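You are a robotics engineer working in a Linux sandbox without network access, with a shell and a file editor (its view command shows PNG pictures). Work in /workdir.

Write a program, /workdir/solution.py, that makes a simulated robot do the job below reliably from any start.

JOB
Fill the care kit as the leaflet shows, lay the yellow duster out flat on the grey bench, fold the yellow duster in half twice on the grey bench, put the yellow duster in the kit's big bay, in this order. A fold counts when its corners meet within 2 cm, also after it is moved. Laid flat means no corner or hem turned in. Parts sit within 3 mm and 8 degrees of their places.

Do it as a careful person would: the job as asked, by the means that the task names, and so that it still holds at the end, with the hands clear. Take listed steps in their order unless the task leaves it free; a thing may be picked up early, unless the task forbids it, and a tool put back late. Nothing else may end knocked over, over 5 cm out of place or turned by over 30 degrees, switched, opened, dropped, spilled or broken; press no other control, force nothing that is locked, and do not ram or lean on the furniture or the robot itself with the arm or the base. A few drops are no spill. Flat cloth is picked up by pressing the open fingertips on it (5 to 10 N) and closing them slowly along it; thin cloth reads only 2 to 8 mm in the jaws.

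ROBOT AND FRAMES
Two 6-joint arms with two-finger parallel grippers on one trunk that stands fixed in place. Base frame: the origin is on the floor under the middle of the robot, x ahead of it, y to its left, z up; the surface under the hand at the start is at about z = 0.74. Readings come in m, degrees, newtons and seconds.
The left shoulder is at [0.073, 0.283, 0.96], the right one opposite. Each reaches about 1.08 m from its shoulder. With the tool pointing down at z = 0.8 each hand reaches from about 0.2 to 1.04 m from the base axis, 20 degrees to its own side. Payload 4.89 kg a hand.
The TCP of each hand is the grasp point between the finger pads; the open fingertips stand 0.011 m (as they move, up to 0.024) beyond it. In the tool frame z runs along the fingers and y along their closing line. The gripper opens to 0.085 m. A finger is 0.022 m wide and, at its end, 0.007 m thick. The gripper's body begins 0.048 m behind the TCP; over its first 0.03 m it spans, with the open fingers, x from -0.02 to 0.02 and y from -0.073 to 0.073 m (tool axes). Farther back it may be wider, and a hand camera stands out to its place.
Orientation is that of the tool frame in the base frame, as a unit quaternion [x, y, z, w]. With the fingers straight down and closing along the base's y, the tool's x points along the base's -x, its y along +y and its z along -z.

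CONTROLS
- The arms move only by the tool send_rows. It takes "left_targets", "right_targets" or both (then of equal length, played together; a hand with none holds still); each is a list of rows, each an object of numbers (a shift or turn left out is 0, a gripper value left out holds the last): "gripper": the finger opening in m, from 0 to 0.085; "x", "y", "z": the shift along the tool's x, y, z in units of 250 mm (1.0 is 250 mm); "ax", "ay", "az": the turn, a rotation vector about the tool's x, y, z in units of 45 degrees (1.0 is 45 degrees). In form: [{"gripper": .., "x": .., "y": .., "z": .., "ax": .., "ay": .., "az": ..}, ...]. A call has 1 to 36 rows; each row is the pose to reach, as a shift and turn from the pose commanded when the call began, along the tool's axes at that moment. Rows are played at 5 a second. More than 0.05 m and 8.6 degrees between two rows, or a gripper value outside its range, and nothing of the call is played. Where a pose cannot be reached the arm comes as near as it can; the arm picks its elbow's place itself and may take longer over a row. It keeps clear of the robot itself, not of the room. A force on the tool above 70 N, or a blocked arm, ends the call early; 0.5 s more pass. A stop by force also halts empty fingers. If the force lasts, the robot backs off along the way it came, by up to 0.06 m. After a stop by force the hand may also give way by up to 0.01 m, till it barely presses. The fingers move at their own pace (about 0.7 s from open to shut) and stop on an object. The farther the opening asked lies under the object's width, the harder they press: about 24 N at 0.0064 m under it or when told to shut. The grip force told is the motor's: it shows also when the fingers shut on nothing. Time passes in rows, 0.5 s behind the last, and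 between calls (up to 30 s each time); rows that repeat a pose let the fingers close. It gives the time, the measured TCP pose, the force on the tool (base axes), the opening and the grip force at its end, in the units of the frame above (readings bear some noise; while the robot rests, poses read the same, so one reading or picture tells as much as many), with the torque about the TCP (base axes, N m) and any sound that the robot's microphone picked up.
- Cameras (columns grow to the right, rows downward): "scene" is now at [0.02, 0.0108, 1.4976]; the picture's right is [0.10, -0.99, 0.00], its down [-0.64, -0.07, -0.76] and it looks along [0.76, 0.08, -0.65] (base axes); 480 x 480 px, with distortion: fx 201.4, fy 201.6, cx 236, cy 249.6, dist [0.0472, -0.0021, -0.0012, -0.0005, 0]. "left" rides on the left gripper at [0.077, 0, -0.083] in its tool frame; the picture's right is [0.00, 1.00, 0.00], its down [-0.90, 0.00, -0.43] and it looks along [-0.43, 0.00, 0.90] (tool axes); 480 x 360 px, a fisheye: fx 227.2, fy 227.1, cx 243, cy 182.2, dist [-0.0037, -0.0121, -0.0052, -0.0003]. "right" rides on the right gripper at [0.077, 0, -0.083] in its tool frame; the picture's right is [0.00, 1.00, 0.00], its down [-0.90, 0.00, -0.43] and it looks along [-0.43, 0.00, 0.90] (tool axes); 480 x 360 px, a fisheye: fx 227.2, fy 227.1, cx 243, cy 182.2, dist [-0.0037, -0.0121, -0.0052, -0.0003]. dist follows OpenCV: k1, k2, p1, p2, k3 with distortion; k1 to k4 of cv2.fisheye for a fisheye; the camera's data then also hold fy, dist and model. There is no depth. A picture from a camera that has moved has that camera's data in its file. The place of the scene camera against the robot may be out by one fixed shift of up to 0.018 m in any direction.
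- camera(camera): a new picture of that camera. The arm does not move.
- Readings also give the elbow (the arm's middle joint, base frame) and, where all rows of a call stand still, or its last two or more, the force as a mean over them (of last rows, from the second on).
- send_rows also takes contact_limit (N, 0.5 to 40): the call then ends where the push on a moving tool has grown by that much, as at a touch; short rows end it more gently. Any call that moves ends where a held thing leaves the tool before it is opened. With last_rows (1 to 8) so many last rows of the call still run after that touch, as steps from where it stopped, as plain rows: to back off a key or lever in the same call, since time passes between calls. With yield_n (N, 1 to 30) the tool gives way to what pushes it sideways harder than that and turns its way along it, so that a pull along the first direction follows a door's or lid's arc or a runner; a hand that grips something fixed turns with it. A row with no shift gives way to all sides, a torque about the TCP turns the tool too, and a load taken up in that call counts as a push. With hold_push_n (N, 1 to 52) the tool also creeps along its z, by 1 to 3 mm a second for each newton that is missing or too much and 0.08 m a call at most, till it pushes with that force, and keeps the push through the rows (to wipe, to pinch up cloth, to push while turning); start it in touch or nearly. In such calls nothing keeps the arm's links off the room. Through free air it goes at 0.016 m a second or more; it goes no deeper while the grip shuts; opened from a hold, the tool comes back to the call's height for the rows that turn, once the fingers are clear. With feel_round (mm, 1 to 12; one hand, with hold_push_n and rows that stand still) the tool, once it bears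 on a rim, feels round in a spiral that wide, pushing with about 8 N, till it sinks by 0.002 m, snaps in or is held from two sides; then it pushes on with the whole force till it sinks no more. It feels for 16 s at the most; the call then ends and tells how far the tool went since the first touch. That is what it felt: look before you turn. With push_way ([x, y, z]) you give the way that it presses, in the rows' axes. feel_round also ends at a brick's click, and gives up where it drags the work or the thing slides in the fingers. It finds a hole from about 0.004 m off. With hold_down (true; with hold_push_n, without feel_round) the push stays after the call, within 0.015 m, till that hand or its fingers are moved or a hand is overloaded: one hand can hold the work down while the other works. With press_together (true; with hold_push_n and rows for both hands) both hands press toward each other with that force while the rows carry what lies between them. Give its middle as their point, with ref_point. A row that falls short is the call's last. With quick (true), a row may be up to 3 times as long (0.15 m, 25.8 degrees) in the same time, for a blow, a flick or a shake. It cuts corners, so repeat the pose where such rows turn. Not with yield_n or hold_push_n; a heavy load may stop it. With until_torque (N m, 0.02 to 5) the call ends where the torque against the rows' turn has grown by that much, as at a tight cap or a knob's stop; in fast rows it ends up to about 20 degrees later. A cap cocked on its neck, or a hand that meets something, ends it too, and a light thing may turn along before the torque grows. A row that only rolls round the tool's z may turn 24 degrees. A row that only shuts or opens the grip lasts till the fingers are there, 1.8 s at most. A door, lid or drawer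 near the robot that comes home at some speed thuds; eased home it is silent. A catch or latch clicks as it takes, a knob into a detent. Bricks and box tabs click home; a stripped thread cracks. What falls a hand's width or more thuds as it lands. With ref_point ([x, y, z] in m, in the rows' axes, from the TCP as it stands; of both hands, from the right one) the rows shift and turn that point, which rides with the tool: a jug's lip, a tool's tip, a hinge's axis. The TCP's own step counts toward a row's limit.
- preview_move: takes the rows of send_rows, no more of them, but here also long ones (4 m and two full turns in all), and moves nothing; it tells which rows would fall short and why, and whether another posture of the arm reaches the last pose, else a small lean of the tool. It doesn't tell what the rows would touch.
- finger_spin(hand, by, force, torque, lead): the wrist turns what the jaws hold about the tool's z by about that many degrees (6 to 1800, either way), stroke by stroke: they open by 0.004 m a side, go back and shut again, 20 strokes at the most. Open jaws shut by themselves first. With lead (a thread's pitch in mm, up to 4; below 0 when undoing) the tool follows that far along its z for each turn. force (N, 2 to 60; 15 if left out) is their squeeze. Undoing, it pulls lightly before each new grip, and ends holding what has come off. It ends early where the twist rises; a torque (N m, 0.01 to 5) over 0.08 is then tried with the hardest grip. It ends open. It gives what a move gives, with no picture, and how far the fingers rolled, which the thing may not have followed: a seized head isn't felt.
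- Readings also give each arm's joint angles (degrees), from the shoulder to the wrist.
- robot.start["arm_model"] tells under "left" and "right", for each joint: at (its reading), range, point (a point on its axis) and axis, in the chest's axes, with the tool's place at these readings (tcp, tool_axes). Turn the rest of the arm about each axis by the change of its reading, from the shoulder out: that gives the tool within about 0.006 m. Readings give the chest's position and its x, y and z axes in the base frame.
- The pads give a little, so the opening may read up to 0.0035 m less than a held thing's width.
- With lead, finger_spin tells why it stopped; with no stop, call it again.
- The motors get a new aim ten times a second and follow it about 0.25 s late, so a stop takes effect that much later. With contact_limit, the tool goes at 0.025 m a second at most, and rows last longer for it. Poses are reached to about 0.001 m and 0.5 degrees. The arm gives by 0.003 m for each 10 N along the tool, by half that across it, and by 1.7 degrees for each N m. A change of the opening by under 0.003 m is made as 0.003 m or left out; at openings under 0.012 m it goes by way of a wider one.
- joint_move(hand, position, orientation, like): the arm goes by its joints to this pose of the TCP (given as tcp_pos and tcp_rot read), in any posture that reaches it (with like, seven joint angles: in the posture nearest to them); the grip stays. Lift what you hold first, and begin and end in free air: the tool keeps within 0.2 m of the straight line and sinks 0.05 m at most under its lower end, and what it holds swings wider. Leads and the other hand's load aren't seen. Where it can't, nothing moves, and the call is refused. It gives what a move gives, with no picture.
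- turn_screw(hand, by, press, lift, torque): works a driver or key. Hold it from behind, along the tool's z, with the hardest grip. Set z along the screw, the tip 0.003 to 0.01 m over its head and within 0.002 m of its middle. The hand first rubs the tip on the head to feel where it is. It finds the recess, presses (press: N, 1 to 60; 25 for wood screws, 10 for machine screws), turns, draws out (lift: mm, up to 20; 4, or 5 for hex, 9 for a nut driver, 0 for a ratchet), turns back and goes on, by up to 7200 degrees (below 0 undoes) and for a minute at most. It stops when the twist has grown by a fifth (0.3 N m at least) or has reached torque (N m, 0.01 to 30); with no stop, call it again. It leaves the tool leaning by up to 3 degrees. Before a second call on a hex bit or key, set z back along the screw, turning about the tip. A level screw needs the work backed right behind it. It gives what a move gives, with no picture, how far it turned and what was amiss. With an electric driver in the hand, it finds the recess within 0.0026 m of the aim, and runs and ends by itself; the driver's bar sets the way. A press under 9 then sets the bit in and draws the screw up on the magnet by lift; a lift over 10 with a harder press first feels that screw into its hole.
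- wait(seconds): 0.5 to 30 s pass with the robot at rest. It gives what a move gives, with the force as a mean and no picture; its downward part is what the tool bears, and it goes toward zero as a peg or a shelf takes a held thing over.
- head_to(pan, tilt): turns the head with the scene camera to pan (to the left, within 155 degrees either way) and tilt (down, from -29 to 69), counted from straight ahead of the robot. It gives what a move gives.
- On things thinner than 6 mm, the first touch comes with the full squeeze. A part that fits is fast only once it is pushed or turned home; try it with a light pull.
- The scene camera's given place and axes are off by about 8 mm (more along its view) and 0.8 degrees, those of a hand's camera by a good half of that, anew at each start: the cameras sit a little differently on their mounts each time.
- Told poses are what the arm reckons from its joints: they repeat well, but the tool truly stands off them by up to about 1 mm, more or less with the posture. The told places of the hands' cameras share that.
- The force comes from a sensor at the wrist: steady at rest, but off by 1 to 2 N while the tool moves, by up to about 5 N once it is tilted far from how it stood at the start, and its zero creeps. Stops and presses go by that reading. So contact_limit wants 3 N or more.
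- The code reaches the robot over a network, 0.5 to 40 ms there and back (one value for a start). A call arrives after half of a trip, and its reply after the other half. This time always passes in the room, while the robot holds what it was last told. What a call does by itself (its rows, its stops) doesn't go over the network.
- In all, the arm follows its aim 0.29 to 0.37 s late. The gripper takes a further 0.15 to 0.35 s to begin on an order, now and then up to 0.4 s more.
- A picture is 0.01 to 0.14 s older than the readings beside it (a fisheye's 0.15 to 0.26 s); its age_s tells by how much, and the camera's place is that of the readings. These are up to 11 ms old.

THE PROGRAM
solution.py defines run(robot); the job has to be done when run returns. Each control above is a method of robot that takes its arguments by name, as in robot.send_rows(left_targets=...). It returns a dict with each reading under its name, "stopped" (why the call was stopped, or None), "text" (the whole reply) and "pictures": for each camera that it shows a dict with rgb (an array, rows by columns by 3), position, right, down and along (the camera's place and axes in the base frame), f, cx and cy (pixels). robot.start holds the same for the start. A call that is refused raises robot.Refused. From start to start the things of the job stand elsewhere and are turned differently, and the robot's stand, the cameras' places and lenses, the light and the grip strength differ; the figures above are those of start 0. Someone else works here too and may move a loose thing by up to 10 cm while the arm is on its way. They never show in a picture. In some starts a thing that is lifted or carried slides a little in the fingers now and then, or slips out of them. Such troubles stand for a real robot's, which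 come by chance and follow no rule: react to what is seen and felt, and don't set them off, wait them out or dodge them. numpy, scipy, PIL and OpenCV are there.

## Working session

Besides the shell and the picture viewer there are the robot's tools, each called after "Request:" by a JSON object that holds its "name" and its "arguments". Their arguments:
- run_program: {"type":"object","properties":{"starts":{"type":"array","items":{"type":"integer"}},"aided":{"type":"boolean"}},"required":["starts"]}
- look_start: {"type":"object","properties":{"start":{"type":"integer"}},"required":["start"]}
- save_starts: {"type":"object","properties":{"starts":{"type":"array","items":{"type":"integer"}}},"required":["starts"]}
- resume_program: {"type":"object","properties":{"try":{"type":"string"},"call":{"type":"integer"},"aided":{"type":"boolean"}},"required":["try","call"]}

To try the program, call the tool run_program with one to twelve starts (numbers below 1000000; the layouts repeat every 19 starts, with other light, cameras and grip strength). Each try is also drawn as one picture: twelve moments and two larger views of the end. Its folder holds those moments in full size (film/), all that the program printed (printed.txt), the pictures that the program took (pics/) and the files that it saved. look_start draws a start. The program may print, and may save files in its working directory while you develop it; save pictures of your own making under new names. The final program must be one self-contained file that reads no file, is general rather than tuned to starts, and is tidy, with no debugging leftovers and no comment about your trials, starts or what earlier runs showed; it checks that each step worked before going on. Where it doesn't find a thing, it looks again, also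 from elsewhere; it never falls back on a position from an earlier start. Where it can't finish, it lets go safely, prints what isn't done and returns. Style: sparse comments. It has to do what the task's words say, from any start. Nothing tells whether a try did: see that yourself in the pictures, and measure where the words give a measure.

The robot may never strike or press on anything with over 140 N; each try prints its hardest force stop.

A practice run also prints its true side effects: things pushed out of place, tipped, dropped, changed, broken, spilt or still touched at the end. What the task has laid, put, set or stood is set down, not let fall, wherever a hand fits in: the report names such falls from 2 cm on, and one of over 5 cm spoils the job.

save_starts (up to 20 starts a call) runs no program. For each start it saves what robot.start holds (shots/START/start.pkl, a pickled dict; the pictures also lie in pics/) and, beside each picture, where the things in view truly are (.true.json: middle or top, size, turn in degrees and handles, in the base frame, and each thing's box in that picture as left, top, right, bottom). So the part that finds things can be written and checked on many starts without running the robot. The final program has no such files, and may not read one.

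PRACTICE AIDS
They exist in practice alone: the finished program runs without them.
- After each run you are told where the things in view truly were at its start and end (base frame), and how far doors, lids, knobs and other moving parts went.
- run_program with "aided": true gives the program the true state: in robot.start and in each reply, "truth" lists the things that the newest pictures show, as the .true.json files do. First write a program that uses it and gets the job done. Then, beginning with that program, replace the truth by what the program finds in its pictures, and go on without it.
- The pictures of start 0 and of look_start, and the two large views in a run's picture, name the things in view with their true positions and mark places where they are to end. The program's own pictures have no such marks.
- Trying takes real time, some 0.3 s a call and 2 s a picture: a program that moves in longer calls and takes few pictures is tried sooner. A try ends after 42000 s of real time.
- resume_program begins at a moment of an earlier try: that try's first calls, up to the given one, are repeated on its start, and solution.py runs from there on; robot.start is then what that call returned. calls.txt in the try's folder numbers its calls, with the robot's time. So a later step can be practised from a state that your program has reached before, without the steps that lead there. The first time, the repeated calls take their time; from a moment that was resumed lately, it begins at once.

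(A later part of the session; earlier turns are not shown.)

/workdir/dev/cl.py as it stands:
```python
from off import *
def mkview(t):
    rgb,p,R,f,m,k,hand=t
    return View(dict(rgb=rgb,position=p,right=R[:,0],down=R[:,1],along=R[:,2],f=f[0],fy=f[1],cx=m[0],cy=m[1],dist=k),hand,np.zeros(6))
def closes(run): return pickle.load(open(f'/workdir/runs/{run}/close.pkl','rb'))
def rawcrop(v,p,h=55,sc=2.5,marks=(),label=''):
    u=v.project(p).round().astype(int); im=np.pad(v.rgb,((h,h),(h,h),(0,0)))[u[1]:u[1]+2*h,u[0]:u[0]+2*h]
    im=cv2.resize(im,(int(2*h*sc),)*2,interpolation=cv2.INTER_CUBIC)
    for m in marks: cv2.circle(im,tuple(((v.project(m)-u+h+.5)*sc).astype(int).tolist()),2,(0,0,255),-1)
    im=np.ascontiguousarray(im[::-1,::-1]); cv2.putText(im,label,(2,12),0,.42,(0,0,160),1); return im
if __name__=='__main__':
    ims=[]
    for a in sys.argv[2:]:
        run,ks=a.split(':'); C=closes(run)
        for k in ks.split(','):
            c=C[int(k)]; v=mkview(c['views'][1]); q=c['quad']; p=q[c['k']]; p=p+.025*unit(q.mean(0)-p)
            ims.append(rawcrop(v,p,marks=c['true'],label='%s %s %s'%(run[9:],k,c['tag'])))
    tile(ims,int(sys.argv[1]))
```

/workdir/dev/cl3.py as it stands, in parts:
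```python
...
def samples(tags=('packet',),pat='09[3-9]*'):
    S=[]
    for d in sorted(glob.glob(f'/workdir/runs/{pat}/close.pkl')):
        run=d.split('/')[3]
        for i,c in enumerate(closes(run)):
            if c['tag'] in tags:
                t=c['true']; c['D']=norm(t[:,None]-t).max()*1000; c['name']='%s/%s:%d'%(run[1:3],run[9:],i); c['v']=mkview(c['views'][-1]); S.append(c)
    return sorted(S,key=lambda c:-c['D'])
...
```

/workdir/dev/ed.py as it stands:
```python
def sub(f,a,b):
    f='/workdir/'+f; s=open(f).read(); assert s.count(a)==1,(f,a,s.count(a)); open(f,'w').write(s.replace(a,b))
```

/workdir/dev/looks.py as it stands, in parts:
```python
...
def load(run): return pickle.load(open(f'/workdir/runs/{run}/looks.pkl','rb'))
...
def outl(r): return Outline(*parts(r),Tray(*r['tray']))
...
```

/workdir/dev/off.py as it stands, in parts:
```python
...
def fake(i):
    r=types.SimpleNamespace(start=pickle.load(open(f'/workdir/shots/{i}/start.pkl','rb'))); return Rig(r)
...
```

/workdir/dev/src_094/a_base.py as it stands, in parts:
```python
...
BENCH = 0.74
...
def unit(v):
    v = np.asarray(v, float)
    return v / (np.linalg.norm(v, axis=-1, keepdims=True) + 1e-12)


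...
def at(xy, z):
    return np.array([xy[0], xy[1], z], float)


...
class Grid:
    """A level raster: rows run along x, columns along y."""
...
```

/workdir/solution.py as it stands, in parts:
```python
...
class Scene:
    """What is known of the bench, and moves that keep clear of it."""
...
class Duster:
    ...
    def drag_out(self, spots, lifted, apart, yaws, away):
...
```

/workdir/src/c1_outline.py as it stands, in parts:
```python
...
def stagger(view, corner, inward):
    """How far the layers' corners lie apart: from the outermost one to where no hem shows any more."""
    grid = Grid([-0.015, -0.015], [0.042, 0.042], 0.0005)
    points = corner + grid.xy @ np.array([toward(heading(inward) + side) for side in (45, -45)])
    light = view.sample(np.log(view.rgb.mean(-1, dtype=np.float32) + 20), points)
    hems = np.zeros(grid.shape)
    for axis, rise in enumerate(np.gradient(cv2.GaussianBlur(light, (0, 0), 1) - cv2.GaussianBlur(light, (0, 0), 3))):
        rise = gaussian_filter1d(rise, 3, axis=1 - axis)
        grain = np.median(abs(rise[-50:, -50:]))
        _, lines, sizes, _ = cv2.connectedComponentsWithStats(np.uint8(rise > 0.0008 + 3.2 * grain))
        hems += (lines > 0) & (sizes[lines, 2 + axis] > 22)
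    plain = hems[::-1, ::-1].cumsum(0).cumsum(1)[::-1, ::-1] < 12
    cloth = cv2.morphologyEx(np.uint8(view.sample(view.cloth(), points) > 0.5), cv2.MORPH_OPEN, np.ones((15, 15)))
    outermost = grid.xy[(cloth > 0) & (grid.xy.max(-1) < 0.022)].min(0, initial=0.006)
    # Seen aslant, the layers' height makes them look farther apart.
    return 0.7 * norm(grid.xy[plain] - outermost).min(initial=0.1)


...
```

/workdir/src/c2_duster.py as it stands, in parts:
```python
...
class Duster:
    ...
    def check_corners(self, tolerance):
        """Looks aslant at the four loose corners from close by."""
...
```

```bash
cd /workdir/dev; python3 - <<'E'
from ed import sub
f='src/c1_outline.py'
sub(f,'''    grid = Grid([-0.015, -0.015], [0.042, 0.042], 0.0005)
    points = corner''','''    grid = Grid([-0.015, -0.015], [0.046, 0.046], 0.0005)
    points = corner''')
sub(f,"        hems += (lines > 0) & (sizes[lines, 2 + axis] > 22)\n","        hems += (lines > 0) & (sizes[lines, 2 + axis] > 24) & (grid.xy.max(-1) < 0.041)\n")
E
python3 - <<'E'
from cl3 import *
S=samples(); rng=np.random.default_rng(0)
for c in S:
    v=[1000*stagger(c['v'],at(c['quad'][c['k']]+rng.normal(0,.0015,3),BENCH+.002),unit(c['quad'][c['k']+2]-c['quad'][c['k']])) for _ in range(8)]
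    print('%.0f/%.0f-%.0f'%(c['D'],min(v),max(v)),end=' ')
E
sed -n 140,400p ../src/b5_kit.py
```

```text
31/25-26 28/24-24 28/24-25 22/22-22 19/18-18 19/21-21 19/17-17 19/11-12 18/15-16 18/14-15 18/11-12 18/11-11 17/13-13 17/17-18 17/18-18 16/16-16 16/15-15 16/9-10 16/10-10 16/9-11 16/6-8 15/16-16 15/16-16 15/12-12 15/12-12 14/9-9 14/9-9 14/9-9 14/9-9 14/10-13 14/5-13 14/10-11 14/17-17 14/13-14 14/10-10 14/10-11 13/11-12 12/11-12 12/16-16 12/13-13 12/12-13 12/10-10 12/10-11 11/11-12 11/12-14 11/10-10 11/13-14 11/13-14 11/9-10 11/7-8 10/10-11 10/10-11 10/12-13 10/12-13 10/11-11 10/10-11 10/8-9 10/8-8 9/14-14 9/11-12 9/12-12 9/11-12 7/9-10 7/9-9             if any(part.mark > 0.68 for part in found):
                break
        return found

    def advance(self, part):
        """One carry: into its hole if the left hand can do that, else to where and how it serves better."""
        direct = part.axis[2] > 0.998 and self.choose_direct(part)
        if direct:
            self.take(direct[0])
            return self.insert(direct[1])
        stances = [True] if part.axis[2] > 0.7 else [True, False] if part.axis[2] > -0.7 else [False]
        for upright, anyhow in [(upright, False) for upright in stances] + [(stances[-1], True)]:
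            plan = self.choose_stage(part, upright, anyhow)
            if plan:
                grasp, spin, place = plan
                self.take(grasp)
                return self.set_down(spin @ aligning(grasp.part.axis, part.axis), place)
        self.failed = []
        self.scene.duster = self.scene.duster[norm(self.scene.duster - part.p) > 0.11]
        raise Trouble("no hand can take it")

    def grasps(self, part, arm, anyhow=False):
        """The ways to take the part where it is, the best first; anyhow, also those that only get it out."""
        _, tips, crossing = HOLDS[part.name.split()[-1]]
        options = []
        if abs(part.axis[2]) > 0.7:
            upright = part.axis[2] > 0
            pitches = (0, 15) if part.name == "brush" else (0, 15, 30)
            pitches = (-45, -55) if not upright else (-20, 0, 20, 40) if anyhow else pitches
            for yaw, pitch in itertools.product(range(-180, 180, 15), pitches):
                R = aligning(UP, part.axis * np.sign(part.axis[2])) @ down(yaw, pitch)
                height = tips + 0.0003 * abs(pitch) if upright else part.height / 2
                options.append((R, height, [0] if upright else [0.012, 0], 0.0003 * abs(pitch) + 2e-5 * abs(yaw)))
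        else:
            heights = part.height * np.array([0.15, 0.32, 0.5, 0.68, 0.85]) if anyhow else [crossing]
            leans, rolls = ((0, -25, 25), (0, -20, 20)) if anyhow else ((0, 42, 52), (0,))
            for height, lean, roll, side in itertools.product(heights, leans, rolls, (0, 180)):
                R = turn(part.axis, roll) @ turn(np.cross(UP, part.axis), lean) @ down(heading(part.axis) + side)
                cost = anyhow * (0.2 * abs(height - part.height / 2) + 0.0002 * abs(lean) + 0.0004 * abs(roll))
                options.append((R, height, np.arange(min(part.radius, 0.014), -0.003, -0.001), cost))
        grasps = (self.tried(arm, part, *option) for option in options)
        return sorted(filter(None, grasps), key=lambda grasp: -grasp.worth)

    def tried(self, arm, part, R, height, depths, cost):
        """The deepest and widest grasp of this kind that there is room for."""
        for play in 0.012, 0.008, 0.004:
            deep = (Grasp(arm, part, R, height, past, play) for past in depths)
            grasp = next((g for g in deep if self.scene.headroom(g.p, R, g.width, g.opening) > 0.0015), None)
            if grasp is None:
                continue
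            if any(arm is a and norm(grasp.p - p) < 0.012 and norm(rotvec(R.T @ S)) < 0.35 for a, p, S in self.failed):
                return None
            if not (arm.reaches(grasp.p, R) and self.rig.allows(arm, grasp.p - 0.04 * R[:, 2], R)):
                return None
            around, below = self.scene.room(arm, grasp.p, R, grasp.opening)
            if around > 0.002 and below > 0.001:
                grasp.worth = min(around, 0.02) + play - cost + 2 * min(grasp.past, 0.003)
                return grasp
        return None

    def choose(self, grasps, place, axis):
        """The best grasp, and the turn to go with it, that bring the part to this place and axis."""
        best, kinds = None, []
        for grasp in grasps:
            kinds.append(round(20 * grasp.R[:, 2] @ grasp.part.axis + 3 * grasp.R[:, 0] @ grasp.part.axis))
            if kinds.count(kinds[-1]) > 3:
                continue
            arm = grasp.arm
            tipped = aligning(grasp.part.axis, axis)
            for yaw in range(-180, 180, 15) if axis[2] else [0]:
                spin = turn(UP, yaw) @ tipped
                p, R = grasp.after(place, spin)
                worth = grasp.worth - 6e-5 * abs(arm.roll(p, R)) - 1e-5 * abs(yaw)
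                if R[2, 2] > -0.6 or best and worth + 0.02 < best[0]:
                    continue
                if arm.reaches(p + 0.03 * UP, R, 0.008) and self.rig.allows(arm, p - 0.04 * R[:, 2], R):
                    around, below = self.scene.room(arm, p, R, grasp.width + 0.016)
                    worth += min(around, 0.02)
                    if around > 0.004 and below > 0.002 and (not best or worth > best[0]):
                        best = worth, grasp, spin, place
        return best and best[1:]

    def choose_direct(self, part):
        return self.choose(self.grasps(part, self.rig.left), self.scene.tray.seated(part.name).p, UP)

    def free_spots(self, part, margin, arm):
        """Level places with room for the part, which this hand and the left one reach; the handiest first."""
        scene = self.scene
        xy = Grid([scene.front + 0.06, -0.4], [scene.front + 0.42, 0.5], 0.015).xy.reshape(-1, 2)
        xy = xy[np.ptp(scene.level(xy[:, None] + margin * ring(1, 0.5)[:, :2]), axis=1) == 0]
        xy = xy[(scene.level(xy) < Tray.top) & (norm(xy - self.rig.left.base[:2]) < 0.88) & (norm(xy - arm.base[:2]) < 0.9)]
        free = np.array([norm(scene.cloud[:, :2] - spot).min() for spot in xy])
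        cost = (norm(xy - part.p[:2]) + norm(xy - scene.tray.place(HOLES[part.name], 0)[:2])
                - 6 * np.minimum(free, 0.08) + 0.1 * (scene.level(xy) == Board.top))
        spots = []
        for k in np.argsort(cost):
            if free[k] > margin and all(norm(xy[k] - spot[:2]) > 0.045 for spot in (part.p, *spots)):
                spots.append(at(xy[k], scene.level(xy[k])))
        return spots[:20]

    def choose_stage(self, part, upright, anyhow):
        """A plan to put the part down, upright or lying, where the next carry will work."""
        ways = [UP] if upright else [toward(way) for way in (90, -90, 135, -135, 180, 45, -45)]
        for arm in sorted(self.rig.arms, key=lambda arm: norm(arm.base - part.p) - 0.3 * arm.sign):
            grasps = self.grasps(part, arm, anyhow)
            spots = self.free_spots(part, 0.012 + (part.radius if upright else 0.05), arm) if grasps else []
            for spot, way in itertools.product(spots, ways):
                standing = spot + UP * part.height / 2
                later = Part(part.name, standing if upright else spot + UP * part.radius, way)
                plan = self.choose(grasps, later.p, way)
                if plan and (self.choose_direct(later) if upright else
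                             any(self.choose(self.grasps(later, hand), standing, UP) for hand in self.rig.arms)):
                    return plan
        return None

    def take(self, grasp):
        scene, rig, arm, name = self.scene, self.rig, grasp.arm, grasp.part.name
        others = [scene.tray, *scene.others(name)]
        confirmed = any(norm(grasp.part.p - p) < 0.004 for p in self.doubted)
        self.failed.append((arm, grasp.p, grasp.R))
        back = grasp.R[:, 2] * (0.045 if grasp.part.radius > 0.02 else 0.07)
        scene.update()
        scene.travel(arm, grasp.p - back, arm.leaning(grasp.p - back, grasp.R, 0.008), OPEN)
        scene.update(name)
        views = []
        for opening in OPEN, grasp.opening, grasp.opening:
            views.append(rig.look(arm))
            part = grasp.part.moved(0)
            part.slack = grasp.part.slack
            scene.seat(part)
            if part.shows(views, others) and (confirmed or part.moved(0).shows(views[-1:], others)):
                grasp.aim(part)
            elif not confirmed:
                self.doubted.append(grasp.part.p)
                self.failed.pop()
                raise Trouble("it does not show where it was")
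            if opening == OPEN:
                rig.go(arm, grasp.p - 0.6 * back, grasp.R, grasp.opening, rest=1)
            if norm(grasp.p - arm.p) < 0.0012:
                break
            self.held = grasp
            if rig.go(arm, grasp.p, rest=2, contact_limit=6):
                raise Trouble("the hand touched something on its way to it")
        self.held, self.doubted = grasp, []
        rig.go(arm, grip=0, rest=1)
        if not -0.011 < arm.width - grasp.width < 0.003:
            raise Trouble("the jaws did not close on it")
        grasp.p, grasp.R = arm.tcp, arm.axes
        squared = np.eye(3) - np.outer(grasp.R[:, 1], grasp.R[:, 1])
        grasp.part = Part(name, grasp.p + squared @ (grasp.part.p - grasp.p), squared @ grasp.part.axis)
        del scene.parts[name]
        rig.go(arm, arm.p + 0.012 * UP, speed=0.06)
        self.failed = []

    def carried(self):
        """The held part, where the hand has it now."""
        grasp, arm = self.held, self.held.arm
        spin = arm.R @ grasp.R.T
        return grasp.part.moved(arm.p + spin @ (grasp.part.p - grasp.p) - grasp.part.p, spin)

    def holds(self):
        return self.held.arm.grip == 0 and self.held.arm.width > self.held.width - 0.012

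    def lower(self, depth, speed=0.008):
        """Goes down until the part bears on something; tells whether it does."""
        arm = self.held.arm
        stopped = self.rig.go(arm, arm.p - depth * UP, speed=speed, contact_limit=3.5)
        if stopped:
            self.rig.go(arm, rest=1)
        if not self.holds():
            raise Trouble("it slipped out of the hand")
        return bool(stopped)

    def set_down(self, spin, place):
        self.scene.travel(self.held.arm, *self.held.after(place + 0.02 * UP, spin), held=self.carried())
        self.lower(0.032)
        self.let_go()

    def insert(self, spin):
        scene, grasp, arm = self.scene, self.held, self.held.arm
        name = grasp.part.name
        for radius in 3, 5, 7:
            scene.travel(arm, *grasp.after(scene.tray.seated(name).p + (DEPTH + 0.018) * UP, spin), held=self.carried())
            went = self.follow_tray([self.rig.look(arm)], [self.carried()])
            scene.update(name)
            if went < 0.01 and self.enter(*grasp.after(scene.tray.seated(name).p, spin), radius):
                break
        else:
            print("%s: it does not find its hole" % name)
            return self.set_aside()
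        self.let_go()
        view = self.rig.look(arm)
        self.follow_tray([view])
        self.check_hole(name, [view])
        if not self.is_home(name):
            self.inspect()

    def enter(self, p, R, radius):
        """Feels the part into the hole, on whose floor it stands at this pose; tells whether it got there."""
        rig, arm = self.rig, self.held.arm

        def arrived():
            high = arm.tcp[2] - p[2]
            return high < 0.0035 or high < DEPTH - 0.002 and self.looks_seated()

        rig.go(arm, at(p, arm.p[2]), R, rest=1)
        for high, speed in (DEPTH + 0.002, 0.01), (DEPTH - 0.004, 0.004), (-0.004, 0.008):
            if self.lower(arm.p[2] - p[2] - high, speed):
                break
        if arrived():
            return True
        rig.play({arm: [(arm.p, arm.R, 0)] * 4}, hold_push_n=7, feel_round=radius, push_way=(R.T @ -UP).tolist())
        rig.go(arm, arm.p + 0.002 * UP)
        self.lower(max(arm.p[2] - p[2], 0) + 0.006, 0.005)
        if arrived():
            return True
        rig.go(arm, at(arm.p, p[2] + DEPTH + 0.018), speed=0.03)
        return False

    def looks_seated(self):
        """Whether the held part shows on its hole's floor, rather than higher up."""
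        scene, name = self.scene, self.held.part.name
        view = self.rig.look(self.held.arm)
        parts = [scene.tray.seated(name).moved(high * UP) for high in (0, 0.008, DEPTH)]
        for part in parts:
            part.allow(0.001, 0.002, 0.02)
            part.settle([view], [scene.tray, *scene.others(name)], (0.002, 0.001))
        return parts[0].sharp > max([0.5] + [part.sharp for part in parts if part.p[2] > parts[0].p[2] + 0.004])

    def set_aside(self):
        grasp = self.held
        for spot in self.free_spots(self.carried(), 0.012 + grasp.part.radius, grasp.arm):
            plan = self.choose([grasp], spot + UP * grasp.part.height / 2, UP)
            if plan:
                return self.set_down(*plan[1:])
        raise Trouble("there is no room to set it aside")

    def let_go(self):
        grasp, arm = self.held, self.held.arm
        self.rig.settle(arm)
        self.rig.go(arm, arm.p + UP * np.clip(0.0003 * arm.force[2] - 0.0003, 0, 0.005))
        part = self.carried()
        self.rig.go(arm, grip=min(OPEN, grasp.width + 0.016), rest=1)
        self.held, self.last = None, part.p
        part.p[2] += np.clip(self.scene.level(part.p) - part.rims()[:, 2].min(), -0.016, 0)
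        self.scene.seat(part)
        self.scene.parts[part.name] = part
        p = arm.p - arm.R[:, 2] * (0.04 if part.radius > 0.02 else 0.062)
        self.rig.move({arm: [(arm.p - 0.03 * arm.R[:, 2],), (p, arm.leaning(p, arm.R, 0.008)), (None, None, OPEN)]},
                      speed=0.1, rest=1)

    def abandon(self):
        """Puts down whatever is still in the hand, and backs away."""
        arm = self.held.arm
        self.rig.settle(arm)
        self.rig.go(arm, rest=2)
        if self.holds():
            self.lower(np.clip(self.carried().rims()[:, 2].min() - BENCH + 0.01, 0.005, 0.2))
        self.let_go()
```

```bash
cd /workdir/dev; python3 - <<'E'
from cl3 import *
import looks
c=[c for c in samples() if c['name']=='94/1033:1'][0]
R=[r for r in looks.load('094_start1033') if r['stage']=='turn_round'][-1]; o=looks.outl(R)
rig=fake(7); sc=Scene(rig); d=Duster(sc); d.loose=1 if c['k'] else -1
d.look=lambda z:o; sc.views=lambda arm,w:(print(arm.side,w,c['side'],c['v'].hand[0]),[c['v']])[1]
try: d.check_corners(.0165)
except Trouble as t: print(t)
d.front,d.y=.355,-.02; d.gather=lambda s:None; rig.move=lambda *a,**k:None; rig.settle=lambda *a:None
d.follow=lambda r,*a,**k:print([np.round(v[0],3) for v in r[-1].values()])
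rig.left.p=np.array([.5,.08,1]); rig.right.p=np.array([.5,-.08,1]); rig.left.grip=rig.right.grip=0
d.drag_out({},[],.15,dict(zip(d.arms,(-180,0))),True)
E
cd /workdir; cat src/*.py > solution.py; python3 -m pyflakes solution.py; python3 -m py_compile solution.py
```

```text
left [(array([0.3701, 0.1007, 0.747 ]), -44.18820074866761, 0.056)] left [0.37   0.1008 0.7963]
its corners do not meet
[array([0.415, 0.055, 1.135]), array([ 0.415, -0.095,  1.135])]
[array([0.33 , 0.056, 1.135]), array([ 0.33 , -0.096,  1.135])]
[array([0.605, 0.056, 0.784]), array([ 0.605, -0.096,  0.784])]
[array([0.628, 0.056, 0.778]), array([ 0.628, -0.096,  0.778])]
python3.13: No module named pyflakes
```

Request:
{"name": "run_program", "arguments": {"starts": [1036,1037,1038,1039,1040,1041,1042,1043,1044,1045,1046,1047]}}

```text
start 1036: the program ran to its end; ended at 832 s after 388 calls; force stops 0; side effects: none; picture: runs/095_start1036/film.png
truly, at the start (base frame, m): green wax tin middle [0.633, -0.327, 0.766], turned 154.0 degrees; red wax tin middle [0.395, -0.347, 0.763], turned 18.0 degrees; oil bottle middle [0.602, -0.246, 0.79], turned -179.0 degrees; cream filler stick middle [0.456, -0.381, 0.783], turned -86.0 degrees; orange filler stick middle [0.473, -0.326, 0.783], turned -86.0 degrees; brown filler stick middle [0.552, -0.25, 0.783], turned -86.0 degrees; black filler stick middle [0.547, -0.312, 0.783], turned -86.0 degrees; round wax brush middle [0.745, -0.252, 0.753], turned -85.0 degrees; yellow duster middle [0.538, -0.036, 0.762], its own corners [[0.598, 0.028, 0.741], [0.641, -0.07, 0.745], [0.504, -0.014, 0.798], [0.517, 0.04, 0.744]], 21% lying open; grey bench top [0.695, 0.01, 0.74], turned -90.0 degrees; kit's big bay top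 [0.494, 0.335, 0.746], turned -90.0 degrees; care kit tray middle [0.555, 0.335, 0.751], turned -90.0 degrees; care kit leaflet middle [0.852, 0.115, 0.873], turned -94.0 degrees; polish parts board middle [0.557, -0.312, 0.744], turned -86.0 degrees
truly, at the end (base frame, m): green wax tin middle [0.628, 0.411, 0.764], turned -160.0 degrees; red wax tin middle [0.626, 0.333, 0.764], turned 122.0 degrees; oil bottle middle [0.625, 0.255, 0.788], turned -179.0 degrees; cream filler stick middle [0.689, 0.429, 0.781], turned -102.0 degrees; orange filler stick middle [0.688, 0.382, 0.781], turned -10.0 degrees; brown filler stick middle [0.688, 0.337, 0.781], turned -11.0 degrees; black filler stick middle [0.687, 0.294, 0.781], turned -25.0 degrees; round wax brush middle [0.687, 0.241, 0.786], turned -141.0 degrees; yellow duster middle [0.495, 0.329, 0.75], its own corners [[0.412, 0.258, 0.752], [0.421, 0.255, 0.752], [0.42, 0.259, 0.748], [0.422, 0.257, 0.749]], 26% lying open; grey bench top [0.695, 0.01, 0.74], turned -90.0 degrees; kit's big bay top [0.494, 0.334, 0.746], turned -91.0 degrees; care kit tray middle [0.555, 0.334, 0.751], turned -91.0 degrees
black stick: it does not show where it was
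brush: it does not show where it was

start 1037: the program ran to its end; ended at 809 s after 373 calls; force stops 0; side effects: none; picture: runs/095_start1037/film.png
truly, at the start (base frame, m): green wax tin middle [0.825, -0.435, 0.763], turned 112.0 degrees; red wax tin middle [0.499, -0.298, 0.763], turned -103.0 degrees; oil bottle middle [0.698, -0.366, 0.79], turned -109.0 degrees; cream filler stick middle [0.553, -0.436, 0.783], turned -92.0 degrees; orange filler stick middle [0.576, -0.383, 0.783], turned -92.0 degrees; brown filler stick middle [0.664, -0.317, 0.783], turned -92.0 degrees; black filler stick middle [0.651, -0.378, 0.783], turned -92.0 degrees; round wax brush middle [0.759, -0.301, 0.788], turned 135.0 degrees; yellow duster middle [0.597, -0.011, 0.762], its own corners [[0.666, 0.018, 0.741], [0.667, -0.083, 0.741], [0.595, 0.015, 0.801], [0.629, 0.089, 0.741]], 19% lying open; grey bench top [0.795, -0.04, 0.74], turned -90.0 degrees; kit's big bay top [0.594, 0.285, 0.746], turned -90.0 degrees; polish parts board middle [0.661, -0.379, 0.744], turned -92.0 degrees; care kit tray middle [0.655, 0.285, 0.751], turned -90.0 degrees; care kit leaflet middle [0.946, 0.034, 0.873], turned -87.0 degrees
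truly, at the end (base frame, m): green wax tin middle [0.728, 0.359, 0.764], turned 128.0 degrees; red wax tin middle [0.727, 0.282, 0.764], turned -148.0 degrees; oil bottle middle [0.725, 0.204, 0.788], turned -94.0 degrees; cream filler stick middle [0.789, 0.377, 0.781], turned -48.0 degrees; orange filler stick middle [0.789, 0.332, 0.781], turned -18.0 degrees; brown filler stick middle [0.788, 0.286, 0.781], turned -17.0 degrees; black filler stick middle [0.787, 0.242, 0.781], turned -17.0 degrees; round wax brush middle [0.787, 0.19, 0.786], turned 105.0 degrees; yellow duster middle [0.602, 0.285, 0.75], its own corners [[0.536, 0.361, 0.747], [0.525, 0.361, 0.751], [0.522, 0.363, 0.749], [0.534, 0.362, 0.749]], 27% lying open; grey bench top [0.795, -0.04, 0.74], turned -90.0 degrees; kit's big bay top [0.594, 0.283, 0.746], turned -91.0 degrees; care kit tray middle [0.655, 0.283, 0.751], turned -91.0 degrees

start 1038: the program ran to its end; ended at 972 s after 441 calls; force stops 0; side effects: none; picture: runs/095_start1038/film.png
truly, at the start (base frame, m): green wax tin middle [0.908, -0.16, 0.766], turned 33.0 degrees; red wax tin middle [0.697, -0.173, 0.766], turned 14.0 degrees; oil bottle middle [0.554, -0.174, 0.757], turned -93.0 degrees; cream filler stick middle [0.66, -0.286, 0.783], turned -92.0 degrees; orange filler stick middle [0.682, -0.233, 0.783], turned -92.0 degrees; brown filler stick middle [0.77, -0.166, 0.783], turned -92.0 degrees; black filler stick middle [0.758, -0.228, 0.783], turned -92.0 degrees; round wax brush middle [0.82, -0.233, 0.788], turned -114.0 degrees; yellow duster middle [0.669, 0.15, 0.76], its own corners [[0.712, 0.197, 0.741], [0.767, 0.139, 0.741], [0.623, 0.169, 0.782], [0.61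, 0.225, 0.741]], 20% lying open; grey bench top [0.895, 0.11, 0.74], turned -90.0 degrees; kit's big bay top [0.694, 0.435, 0.746], turned -90.0 degrees; care kit tray middle [0.755, 0.435, 0.751], turned -90.0 degrees; polish parts board middle [0.768, -0.228, 0.744], turned -92.0 degrees; care kit leaflet middle [1.073, 0.176, 0.873], turned -89.0 degrees
truly, at the end (base frame, m): green wax tin middle [0.827, 0.513, 0.764], turned 78.0 degrees; red wax tin middle [0.827, 0.435, 0.764], turned 14.0 degrees; oil bottle middle [0.828, 0.356, 0.788], turned -84.0 degrees; cream filler stick middle [0.888, 0.531, 0.781], turned -92.0 degrees; orange filler stick middle [0.889, 0.486, 0.781], turned -62.0 degrees; brown filler stick middle [0.888, 0.441, 0.781], turned -17.0 degrees; black filler stick middle [0.888, 0.396, 0.781], turned -33.0 degrees; round wax brush middle [0.889, 0.344, 0.786], turned -56.0 degrees; yellow duster middle [0.699, 0.432, 0.75], its own corners [[0.624, 0.364, 0.752], [0.62, 0.364, 0.751], [0.62, 0.358, 0.747], [0.626, 0.361, 0.753]], 26% lying open; grey bench top [0.895, 0.11, 0.74], turned -90.0 degrees; kit's big bay top [0.694, 0.434, 0.746], turned -90.0 degrees
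truly, parts that move: brown carton right bottom flap turns from 90 (shut) to 0 (open) degrees: -0 at the start, -0 to -0 on the way, -0 at the end; brown carton back bottom flap turns from 90 (shut) to 0 (open) degrees: 0 at the start, 0 to 0 on the way, 0 at the end; brown carton front bottom flap turns from 90 (shut) to 0 (open) degrees: 0 at the start, 0 to 0 on the way, 0 at the end; brown carton back wall turns from 90 (shut) to 0 (open) degrees: 178 at the start, 178 to 178 on the way, 178 at the end
green tin: it does not show where it was
bottle: it does not show where it was

start 1039: the program ran to its end; ended at 1079 s after 449 calls; force stops 0; side effects: none; picture: runs/095_start1039/film.png
truly, at the start (base frame, m): green wax tin middle [0.822, -0.387, 0.764], turned -54.0 degrees; red wax tin middle [0.495, -0.331, 0.762], turned -44.0 degrees; oil bottle middle [0.753, -0.297, 0.79], turned -44.0 degrees; cream filler stick middle [0.559, -0.367, 0.783], turned -92.0 degrees; orange filler stick middle [0.581, -0.314, 0.783], turned -92.0 degrees; brown filler stick middle [0.668, -0.248, 0.783], turned -92.0 degrees; black filler stick middle [0.656, -0.309, 0.783], turned -92.0 degrees; round wax brush middle [0.706, -0.23, 0.788], turned -180.0 degrees; yellow duster middle [0.633, 0.066, 0.764], its own corners [[0.704, 0.089, 0.741], [0.706, -0.004, 0.745], [0.587, 0.086, 0.793], [0.652, 0.161, 0.741]], 19% lying open; grey bench top [0.795, 0.01, 0.74], turned -90.0 degrees; kit's big bay top [0.594, 0.335, 0.746], turned -90.0 degrees; polish parts board middle [0.666, -0.31, 0.744], turned -92.0 degrees; care kit tray middle [0.655, 0.335, 0.751], turned -90.0 degrees
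truly, at the end (base frame, m): green wax tin middle [0.73, 0.411, 0.764], turned -7.0 degrees; red wax tin middle [0.727, 0.332, 0.764], turned -73.0 degrees; oil bottle middle [0.724, 0.254, 0.788], turned -29.0 degrees; cream filler stick middle [0.79, 0.427, 0.781], turned -78.0 degrees; orange filler stick middle [0.79, 0.383, 0.781], turned -18.0 degrees; brown filler stick middle [0.788, 0.337, 0.781], turned -63.0 degrees; black filler stick middle [0.787, 0.292, 0.781], turned -33.0 degrees; round wax brush middle [0.785, 0.24, 0.786], turned -134.0 degrees; yellow duster middle [0.599, 0.336, 0.75], its own corners [[0.516, 0.268, 0.75], [0.524, 0.263, 0.749], [0.523, 0.263, 0.747], [0.526, 0.264, 0.752]], 27% lying open; grey bench top [0.795, 0.01, 0.74], turned -90.0 degrees; kit's big bay top [0.594, 0.336, 0.746], turned -91.0 degrees; care kit tray middle [0.655, 0.334, 0.751], turned -91.0 degrees
green tin: it does not show where it was

start 1040: the program ran to its end; ended at 895 s after 400 calls; force stops 0; side effects: none; picture: runs/095_start1040/film.png
truly, at the start (base frame, m): green wax tin middle [0.723, -0.33, 0.766], turned -153.0 degrees; red wax tin middle [0.561, -0.362, 0.766], turned 90.0 degrees; oil bottle middle [0.75, -0.236, 0.79], turned -74.0 degrees; cream filler stick middle [0.515, -0.362, 0.783], turned -92.0 degrees; orange filler stick middle [0.537, -0.309, 0.783], turned -92.0 degrees; brown filler stick middle [0.624, -0.241, 0.783], turned -92.0 degrees; black filler stick middle [0.612, -0.303, 0.783], turned -92.0 degrees; round wax brush middle [0.655, -0.379, 0.788], turned 129.0 degrees; yellow duster middle [0.576, 0.027, 0.759], its own corners [[0.637, 0.057, 0.741], [0.66, -0.037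, 0.741], [0.581, 0.069, 0.79], [0.558, 0.101, 0.741]], 20% lying open; grey bench top [0.795, 0.01, 0.74], turned -90.0 degrees; kit's big bay top [0.594, 0.335, 0.746], turned -90.0 degrees; polish parts board middle [0.622, -0.303, 0.744], turned -92.0 degrees; care kit tray middle [0.655, 0.335, 0.751], turned -90.0 degrees
truly, at the end (base frame, m): green wax tin middle [0.726, 0.413, 0.764], turned -123.0 degrees; red wax tin middle [0.726, 0.336, 0.764], turned 120.0 degrees; oil bottle middle [0.726, 0.258, 0.788], turned -74.0 degrees; cream filler stick middle [0.787, 0.432, 0.781], turned -92.0 degrees; orange filler stick middle [0.787, 0.387, 0.781], turned 28.0 degrees; brown filler stick middle [0.788, 0.342, 0.781], turned -61.0 degrees; black filler stick middle [0.787, 0.296, 0.781], turned -32.0 degrees; round wax brush middle [0.788, 0.244, 0.786], turned 99.0 degrees; yellow duster middle [0.597, 0.332, 0.75], its own corners [[0.521, 0.253, 0.749], [0.522, 0.253, 0.747], [0.525, 0.26, 0.751], [0.523, 0.265, 0.751]], 26% lying open; grey bench top [0.795, 0.01, 0.74], turned -90.0 degrees; kit's big bay top [0.593, 0.335, 0.746], turned -90.0 degrees; care kit tray middle [0.654, 0.335, 0.751], turned -90.0 degrees
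cream stick: it does not show where it was

start 1041: the program ran to its end; ended at 867 s after 387 calls; force stops 0; side effects: none; picture: runs/095_start1041/film.png
truly, at the start (base frame, m): green wax tin middle [0.665, -0.286, 0.766], turned 21.0 degrees; red wax tin middle [0.477, -0.132, 0.766], turned -179.0 degrees; oil bottle middle [0.82, -0.216, 0.757], turned 90.0 degrees; cream filler stick middle [0.5, -0.277, 0.783], turned -90.0 degrees; orange filler stick middle [0.52, -0.223, 0.783], turned -90.0 degrees; brown filler stick middle [0.605, -0.153, 0.783], turned -90.0 degrees; black filler stick middle [0.595, -0.215, 0.783], turned -90.0 degrees; round wax brush middle [0.745, -0.151, 0.788], turned -141.0 degrees; yellow duster middle [0.579, 0.161, 0.761], its own corners [[0.636, 0.185, 0.741], [0.66, 0.102, 0.741], [0.574, 0.181, 0.803], [0.603, 0.251, 0.741]], 20% lying open; grey bench top [0.745, 0.11, 0.74], turned -90.0 degrees; kit's big bay top [0.544, 0.435, 0.746], turned -90.0 degrees; polish parts board middle [0.605, -0.215, 0.744], turned -90.0 degrees; care kit tray middle [0.605, 0.435, 0.751], turned -90.0 degrees
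truly, at the end (base frame, m): green wax tin middle [0.677, 0.512, 0.764], turned 36.0 degrees; red wax tin middle [0.678, 0.433, 0.764], turned -179.0 degrees; oil bottle middle [0.677, 0.355, 0.788], turned -69.0 degrees; cream filler stick middle [0.739, 0.529, 0.781], turned -105.0 degrees; orange filler stick middle [0.738, 0.484, 0.781], turned -15.0 degrees; brown filler stick middle [0.738, 0.439, 0.781], turned -60.0 degrees; black filler stick middle [0.738, 0.394, 0.781], turned -30.0 degrees; round wax brush middle [0.738, 0.342, 0.786], turned -96.0 degrees; yellow duster middle [0.546, 0.43, 0.75], its own corners [[0.464, 0.36, 0.749], [0.464, 0.364, 0.751], [0.471, 0.362, 0.752], [0.467, 0.361, 0.747]], 27% lying open; grey bench top [0.745, 0.11, 0.74], turned -90.0 degrees; kit's big bay top [0.544, 0.434, 0.746], turned -90.0 degrees; care kit tray middle [0.605, 0.434, 0.751], turned -90.0 degrees
bottle: it does not show where it was

start 1042: the program ran to its end; ended at 1154 s after 503 calls; force stops 0; side effects: none; picture: runs/095_start1042/film.png
truly, at the start (base frame, m): green wax tin middle [0.597, -0.483, 0.766], turned -116.0 degrees; red wax tin middle [0.458, -0.332, 0.766], turned 123.0 degrees; oil bottle middle [0.714, -0.4, 0.79], turned 72.0 degrees; cream filler stick middle [0.485, -0.467, 0.783], turned -94.0 degrees; orange filler stick middle [0.508, -0.415, 0.783], turned -94.0 degrees; brown filler stick middle [0.598, -0.351, 0.783], turned -94.0 degrees; black filler stick middle [0.584, -0.412, 0.783], turned -94.0 degrees; round wax brush middle [0.789, -0.342, 0.753], turned -94.0 degrees; yellow duster middle [0.611, -0.104, 0.762], its own corners [[0.687, -0.065, 0.741], [0.695,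 -0.168, 0.749], [0.573, -0.056, 0.77], [0.602, -0.026, 0.741]], 19% lying open; grey bench top [0.745, -0.09, 0.74], turned -90.0 degrees; kit's big bay top [0.544, 0.235, 0.746], turned -90.0 degrees; care kit tray middle [0.605, 0.235, 0.751], turned -90.0 degrees; polish parts board middle [0.594, -0.413, 0.744], turned -94.0 degrees; care kit leaflet middle [0.926, -0.045, 0.873], turned -87.0 degrees
truly, at the end (base frame, m): green wax tin middle [0.678, 0.31, 0.764], turned -101.0 degrees; red wax tin middle [0.677, 0.232, 0.764], turned 123.0 degrees; oil bottle middle [0.676, 0.155, 0.788], turned 102.0 degrees; cream filler stick middle [0.739, 0.328, 0.781], turned 40.0 degrees; orange filler stick middle [0.739, 0.282, 0.781], turned -20.0 degrees; brown filler stick middle [0.738, 0.237, 0.781], turned -19.0 degrees; black filler stick middle [0.737, 0.193, 0.781], turned -42.0 degrees; round wax brush middle [0.737, 0.14, 0.786], turned 164.0 degrees; yellow duster middle [0.553, 0.24, 0.75], its own corners [[0.488, 0.318, 0.756], [0.477, 0.311, 0.747], [0.476, 0.312, 0.75], [0.475, 0.31, 0.751]], 25% lying open; grey bench top [0.745, -0.09, 0.74], turned -90.0 degrees; kit's big bay top [0.544, 0.234, 0.746], turned -91.0 degrees; care kit tray middle [0.605, 0.233, 0.751], turned -91.0 degrees; polish parts board middle [0.594, -0.413, 0.744], turned -94.0 degrees
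black stick: stopped in row 16 (left hand): the held thing left the tool; the commanded pose is now the measured one
green tin: stopped in row 6 (left hand): the held thing left the tool; the commanded pose is now the measured one

start 1043: the program ran to its end; ended at 932 s after 448 calls; force stops 0; side effects: none; picture: runs/095_start1043/film.png
truly, at the start (base frame, m): green wax tin middle [0.798, -0.484, 0.766], turned 16.0 degrees; red wax tin middle [0.581, -0.349, 0.766], turned -93.0 degrees; oil bottle middle [0.785, -0.404, 0.79], turned 163.0 degrees; cream filler stick middle [0.57, -0.473, 0.783], turned -93.0 degrees; orange filler stick middle [0.592, -0.42, 0.783], turned -93.0 degrees; brown filler stick middle [0.68, -0.354, 0.783], turned -93.0 degrees; black filler stick middle [0.668, -0.415, 0.783], turned -93.0 degrees; round wax brush middle [0.76, -0.346, 0.788], turned 74.0 degrees; yellow duster middle [0.687, -0.069, 0.76], its own corners [[0.755, -0.032, 0.754], [0.763, -0.142, 0.741], [0.655, -0.023, 0.784], [0.698, 0.043, 0.741]], 21% lying open; grey bench top [0.845, -0.09, 0.74], turned -90.0 degrees; kit's big bay top [0.644, 0.235, 0.746], turned -90.0 degrees; polish parts board middle [0.678, -0.416, 0.744], turned -93.0 degrees; care kit tray middle [0.705, 0.235, 0.751], turned -90.0 degrees
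truly, at the end (base frame, m): green wax tin middle [0.781, 0.315, 0.764], turned 1.0 degrees; red wax tin middle [0.78, 0.238, 0.764], turned -63.0 degrees; oil bottle middle [0.779, 0.16, 0.788], turned -167.0 degrees; cream filler stick middle [0.843, 0.333, 0.781], turned 20.0 degrees; orange filler stick middle [0.842, 0.288, 0.781], turned -19.0 degrees; brown filler stick middle [0.841, 0.243, 0.781], turned -18.0 degrees; black filler stick middle [0.841, 0.198, 0.781], turned -136.0 degrees; round wax brush middle [0.84, 0.146, 0.786], turned 73.0 degrees; yellow duster middle [0.646, 0.242, 0.75], its own corners [[0.574, 0.314, 0.751], [0.578, 0.314, 0.754], [0.564, 0.314, 0.747], [0.565, 0.316, 0.751]], 26% lying open; grey bench top [0.845, -0.09, 0.74], turned -90.0 degrees; kit's big bay top [0.647, 0.239, 0.746], turned -91.0 degrees; care kit tray middle [0.708, 0.238, 0.751], turned -91.0 degrees
black stick: stopped in row 4 (left hand): the held thing left the tool; the commanded pose is now the measured one
black stick: stopped in row 8 (left hand): the held thing left the tool; the commanded pose is now the measured one

start 1044: the program ran to its end; ended at 587 s after 285 calls; force stops 0; side effects: ck dark on the floor; picture: runs/095_start1044/film.png
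truly, at the start (base frame, m): green wax tin middle [0.832, -0.272, 0.766], turned -69.0 degrees; red wax tin middle [0.556, -0.19, 0.765], turned -10.0 degrees; oil bottle middle [0.794, -0.187, 0.79], turned 20.0 degrees; cream filler stick middle [0.61, -0.274, 0.783], turned -89.0 degrees; orange filler stick middle [0.629, -0.22, 0.783], turned -89.0 degrees; brown filler stick middle [0.712, -0.148, 0.783], turned -89.0 degrees; black filler stick middle [0.703, -0.21, 0.783], turned -89.0 degrees; round wax brush middle [0.877, -0.176, 0.78], turned 78.0 degrees; yellow duster middle [0.685, 0.13, 0.759], its own corners [[0.742, 0.178, 0.741], [0.783, 0.083, 0.744], [0.675, 0.172, 0.785], [0.612, 0.212, 0.745]], 22% lying open; grey bench top [0.845, 0.11, 0.74], turned -90.0 degrees; kit's big bay top [0.644, 0.435, 0.746], turned -90.0 degrees; polish parts board middle [0.713, -0.21, 0.744], turned -89.0 degrees; care kit tray middle [0.705, 0.435, 0.751], turned -90.0 degrees
truly, at the end (base frame, m): green wax tin middle [0.776, 0.514, 0.764], turned -28.0 degrees; red wax tin middle [0.449, 0.432, 0.025], turned -104.0 degrees; oil bottle middle [0.794, -0.187, 0.79], turned 20.0 degrees; cream filler stick middle [0.838, 0.531, 0.781], turned -104.0 degrees; orange filler stick middle [0.837, 0.485, 0.781], turned -14.0 degrees; brown filler stick middle [0.837, 0.44, 0.781], turned -74.0 degrees; black filler stick middle [0.837, 0.395, 0.781], turned -29.0 degrees; round wax brush middle [0.837, 0.344, 0.786], turned 155.0 degrees; yellow duster middle [0.685, 0.13, 0.759], its own corners [[0.742, 0.178, 0.741], [0.783, 0.083, 0.744], [0.675, 0.172, 0.785], [0.612, 0.212, 0.745]], 22% lying open; grey bench top [0.845, 0.11, 0.74], turned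 -90.0 degrees; kit's big bay top [0.643, 0.436, 0.746], turned -90.0 degrees; care kit tray middle [0.704, 0.435, 0.751], turned -90.0 degrees
red tin: stopped in row 5 (left hand): the held thing left the tool; the commanded pose is now the measured one
Not done (Lost('the red tin is nowhere to be seen')): filling the kit; spreading, folding and stowing the duster; checking the kit.

start 1045: the program ran to its end; ended at 899 s after 418 calls; force stops 0; side effects: none; picture: runs/095_start1045/film.png
truly, at the start (base frame, m): green wax tin middle [0.777, -0.27, 0.766], turned -60.0 degrees; red wax tin middle [0.543, -0.267, 0.763], turned 161.0 degrees; oil bottle middle [0.93, -0.247, 0.757], turned -87.0 degrees; cream filler stick middle [0.602, -0.271, 0.783], turned -89.0 degrees; orange filler stick middle [0.621, -0.216, 0.783], turned -89.0 degrees; brown filler stick middle [0.704, -0.144, 0.783], turned -89.0 degrees; black filler stick middle [0.696, -0.206, 0.783], turned -89.0 degrees; round wax brush middle [0.75, -0.182, 0.788], turned -178.0 degrees; yellow duster middle [0.71, 0.117, 0.761], its own corners [[0.76, 0.178, 0.741], [0.799, 0.079, 0.741], [0.659, 0.146, 0.762], [0.68, 0.21, 0.741]], 20% lying open; grey bench top [0.845, 0.11, 0.74], turned -90.0 degrees; kit's big bay top [0.644, 0.435, 0.746], turned -90.0 degrees; polish parts board middle [0.706, -0.206, 0.744], turned -89.0 degrees; care kit tray middle [0.705, 0.435, 0.751], turned -90.0 degrees
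truly, at the end (base frame, m): green wax tin middle [0.778, 0.512, 0.764], turned -30.0 degrees; red wax tin middle [0.778, 0.434, 0.764], turned 131.0 degrees; oil bottle middle [0.777, 0.355, 0.788], turned -97.0 degrees; cream filler stick middle [0.84, 0.529, 0.781], turned -103.0 degrees; orange filler stick middle [0.839, 0.483, 0.781], turned -12.0 degrees; brown filler stick middle [0.839, 0.439, 0.781], turned 32.0 degrees; black filler stick middle [0.838, 0.393, 0.781], turned -29.0 degrees; round wax brush middle [0.838, 0.342, 0.786], turned -133.0 degrees; yellow duster middle [0.65, 0.43, 0.75], its own corners [[0.568, 0.358, 0.748], [0.573, 0.359, 0.747], [0.573, 0.361, 0.754], [0.568, 0.367, 0.754]], 26% lying open; grey bench top [0.845, 0.11, 0.74], turned -90.0 degrees; kit's big bay top [0.645, 0.435, 0.746], turned -91.0 degrees; care kit tray middle [0.706, 0.434, 0.751], turned -91.0 degrees
bottle: it does not show where it was

start 1046: the program ran to its end; ended at 946 s after 457 calls; force stops 0; side effects: none; picture: runs/095_start1046/film.png
truly, at the start (base frame, m): green wax tin middle [0.846, -0.156, 0.766], turned 48.0 degrees; red wax tin middle [0.563, -0.156, 0.766], turned -125.0 degrees; oil bottle middle [0.92, -0.259, 0.757], turned 89.0 degrees; cream filler stick middle [0.599, -0.278, 0.783], turned -89.0 degrees; orange filler stick middle [0.618, -0.224, 0.783], turned -89.0 degrees; brown filler stick middle [0.703, -0.153, 0.783], turned -89.0 degrees; black filler stick middle [0.693, -0.215, 0.783], turned -89.0 degrees; round wax brush middle [0.736, -0.254, 0.788], turned 76.0 degrees; yellow duster middle [0.665, 0.077, 0.761], its own corners [[0.732, 0.108, 0.748], [0.743, 0.009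, 0.746], [0.628, 0.101, 0.792], [0.671, 0.191, 0.741]], 21% lying open; grey bench top [0.845, 0.11, 0.74], turned -90.0 degrees; kit's big bay top [0.644, 0.435, 0.746], turned -90.0 degrees; polish parts board middle [0.703, -0.215, 0.744], turned -89.0 degrees; care kit tray middle [0.705, 0.435, 0.751], turned -90.0 degrees
truly, at the end (base frame, m): green wax tin middle [0.777, 0.513, 0.764], turned 95.0 degrees; red wax tin middle [0.777, 0.435, 0.764], turned 176.0 degrees; oil bottle middle [0.778, 0.357, 0.788], turned 65.0 degrees; cream filler stick middle [0.839, 0.531, 0.781], turned -105.0 degrees; orange filler stick middle [0.838, 0.487, 0.781], turned 8.0 degrees; brown filler stick middle [0.838, 0.441, 0.781], turned -59.0 degrees; black filler stick middle [0.838, 0.397, 0.781], turned 1.0 degrees; round wax brush middle [0.838, 0.344, 0.786], turned 136.0 degrees; yellow duster middle [0.649, 0.434, 0.75], its own corners [[0.567, 0.365, 0.75], [0.575, 0.361, 0.748], [0.573, 0.363, 0.747], [0.576, 0.363, 0.753]], 26% lying open; grey bench top [0.845, 0.11, 0.74], turned -90.0 degrees; kit's big bay top [0.644, 0.435, 0.746], turned -90.0 degrees; care kit tray middle [0.705, 0.435, 0.751], turned -90.0 degrees
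orange stick: stopped in row 12 (left hand): the held thing left the tool; the commanded pose is now the measured one
red tin: stopped in row 11 (left hand): the held thing left the tool; the commanded pose is now the measured one
bottle: stopped in row 14 (right hand): the held thing left the tool; the commanded pose is now the measured one

start 1047: the program ran to its end; ended at 831 s after 384 calls; force stops 0; side effects: none; picture: runs/095_start1047/film.png
truly, at the start (base frame, m): green wax tin middle [0.511, -0.24, 0.766], turned 22.0 degrees; red wax tin middle [0.444, -0.337, 0.764], turned 176.0 degrees; oil bottle middle [0.732, -0.236, 0.79], turned -5.0 degrees; cream filler stick middle [0.514, -0.383, 0.783], turned -76.0 degrees; orange filler stick middle [0.52, -0.326, 0.783], turned -76.0 degrees; brown filler stick middle [0.586, -0.238, 0.783], turned -76.0 degrees; black filler stick middle [0.591, -0.3, 0.783], turned -76.0 degrees; round wax brush middle [0.699, -0.319, 0.788], turned 16.0 degrees; yellow duster middle [0.604, -0.014, 0.762], its own corners [[0.658, 0.052, 0.741], [0.701, -0.038, 0.741], [0.585, 0.014, 0.797], [0.57, 0.089, 0.741]], 20% lying open; grey bench top [0.745, 0.01, 0.74], turned -90.0 degrees; kit's big bay top [0.544, 0.335, 0.746], turned -90.0 degrees; polish parts board middle [0.601, -0.298, 0.744], turned -76.0 degrees; care kit tray middle [0.605, 0.335, 0.751], turned -90.0 degrees
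truly, at the end (base frame, m): green wax tin middle [0.674, 0.415, 0.764], turned 38.0 degrees; red wax tin middle [0.675, 0.337, 0.764], turned -109.0 degrees; oil bottle middle [0.675, 0.259, 0.788], turned -5.0 degrees; cream filler stick middle [0.735, 0.433, 0.781], turned 14.0 degrees; orange filler stick middle [0.734, 0.388, 0.781], turned -1.0 degrees; brown filler stick middle [0.735, 0.344, 0.781], turned -61.0 degrees; black filler stick middle [0.735, 0.298, 0.781], turned -136.0 degrees; round wax brush middle [0.736, 0.246, 0.786], turned 1.0 degrees; yellow duster middle [0.539, 0.331, 0.749], its own corners [[0.461, 0.258, 0.747], [0.46, 0.257, 0.749], [0.461, 0.262, 0.75], [0.467, 0.26, 0.752]], 27% lying open; grey bench top [0.745, 0.01, 0.74], turned -90.0 degrees; kit's big bay top [0.541, 0.336, 0.746], turned -90.0 degrees; care kit tray middle [0.602, 0.336, 0.751], turned -90.0 degrees
```

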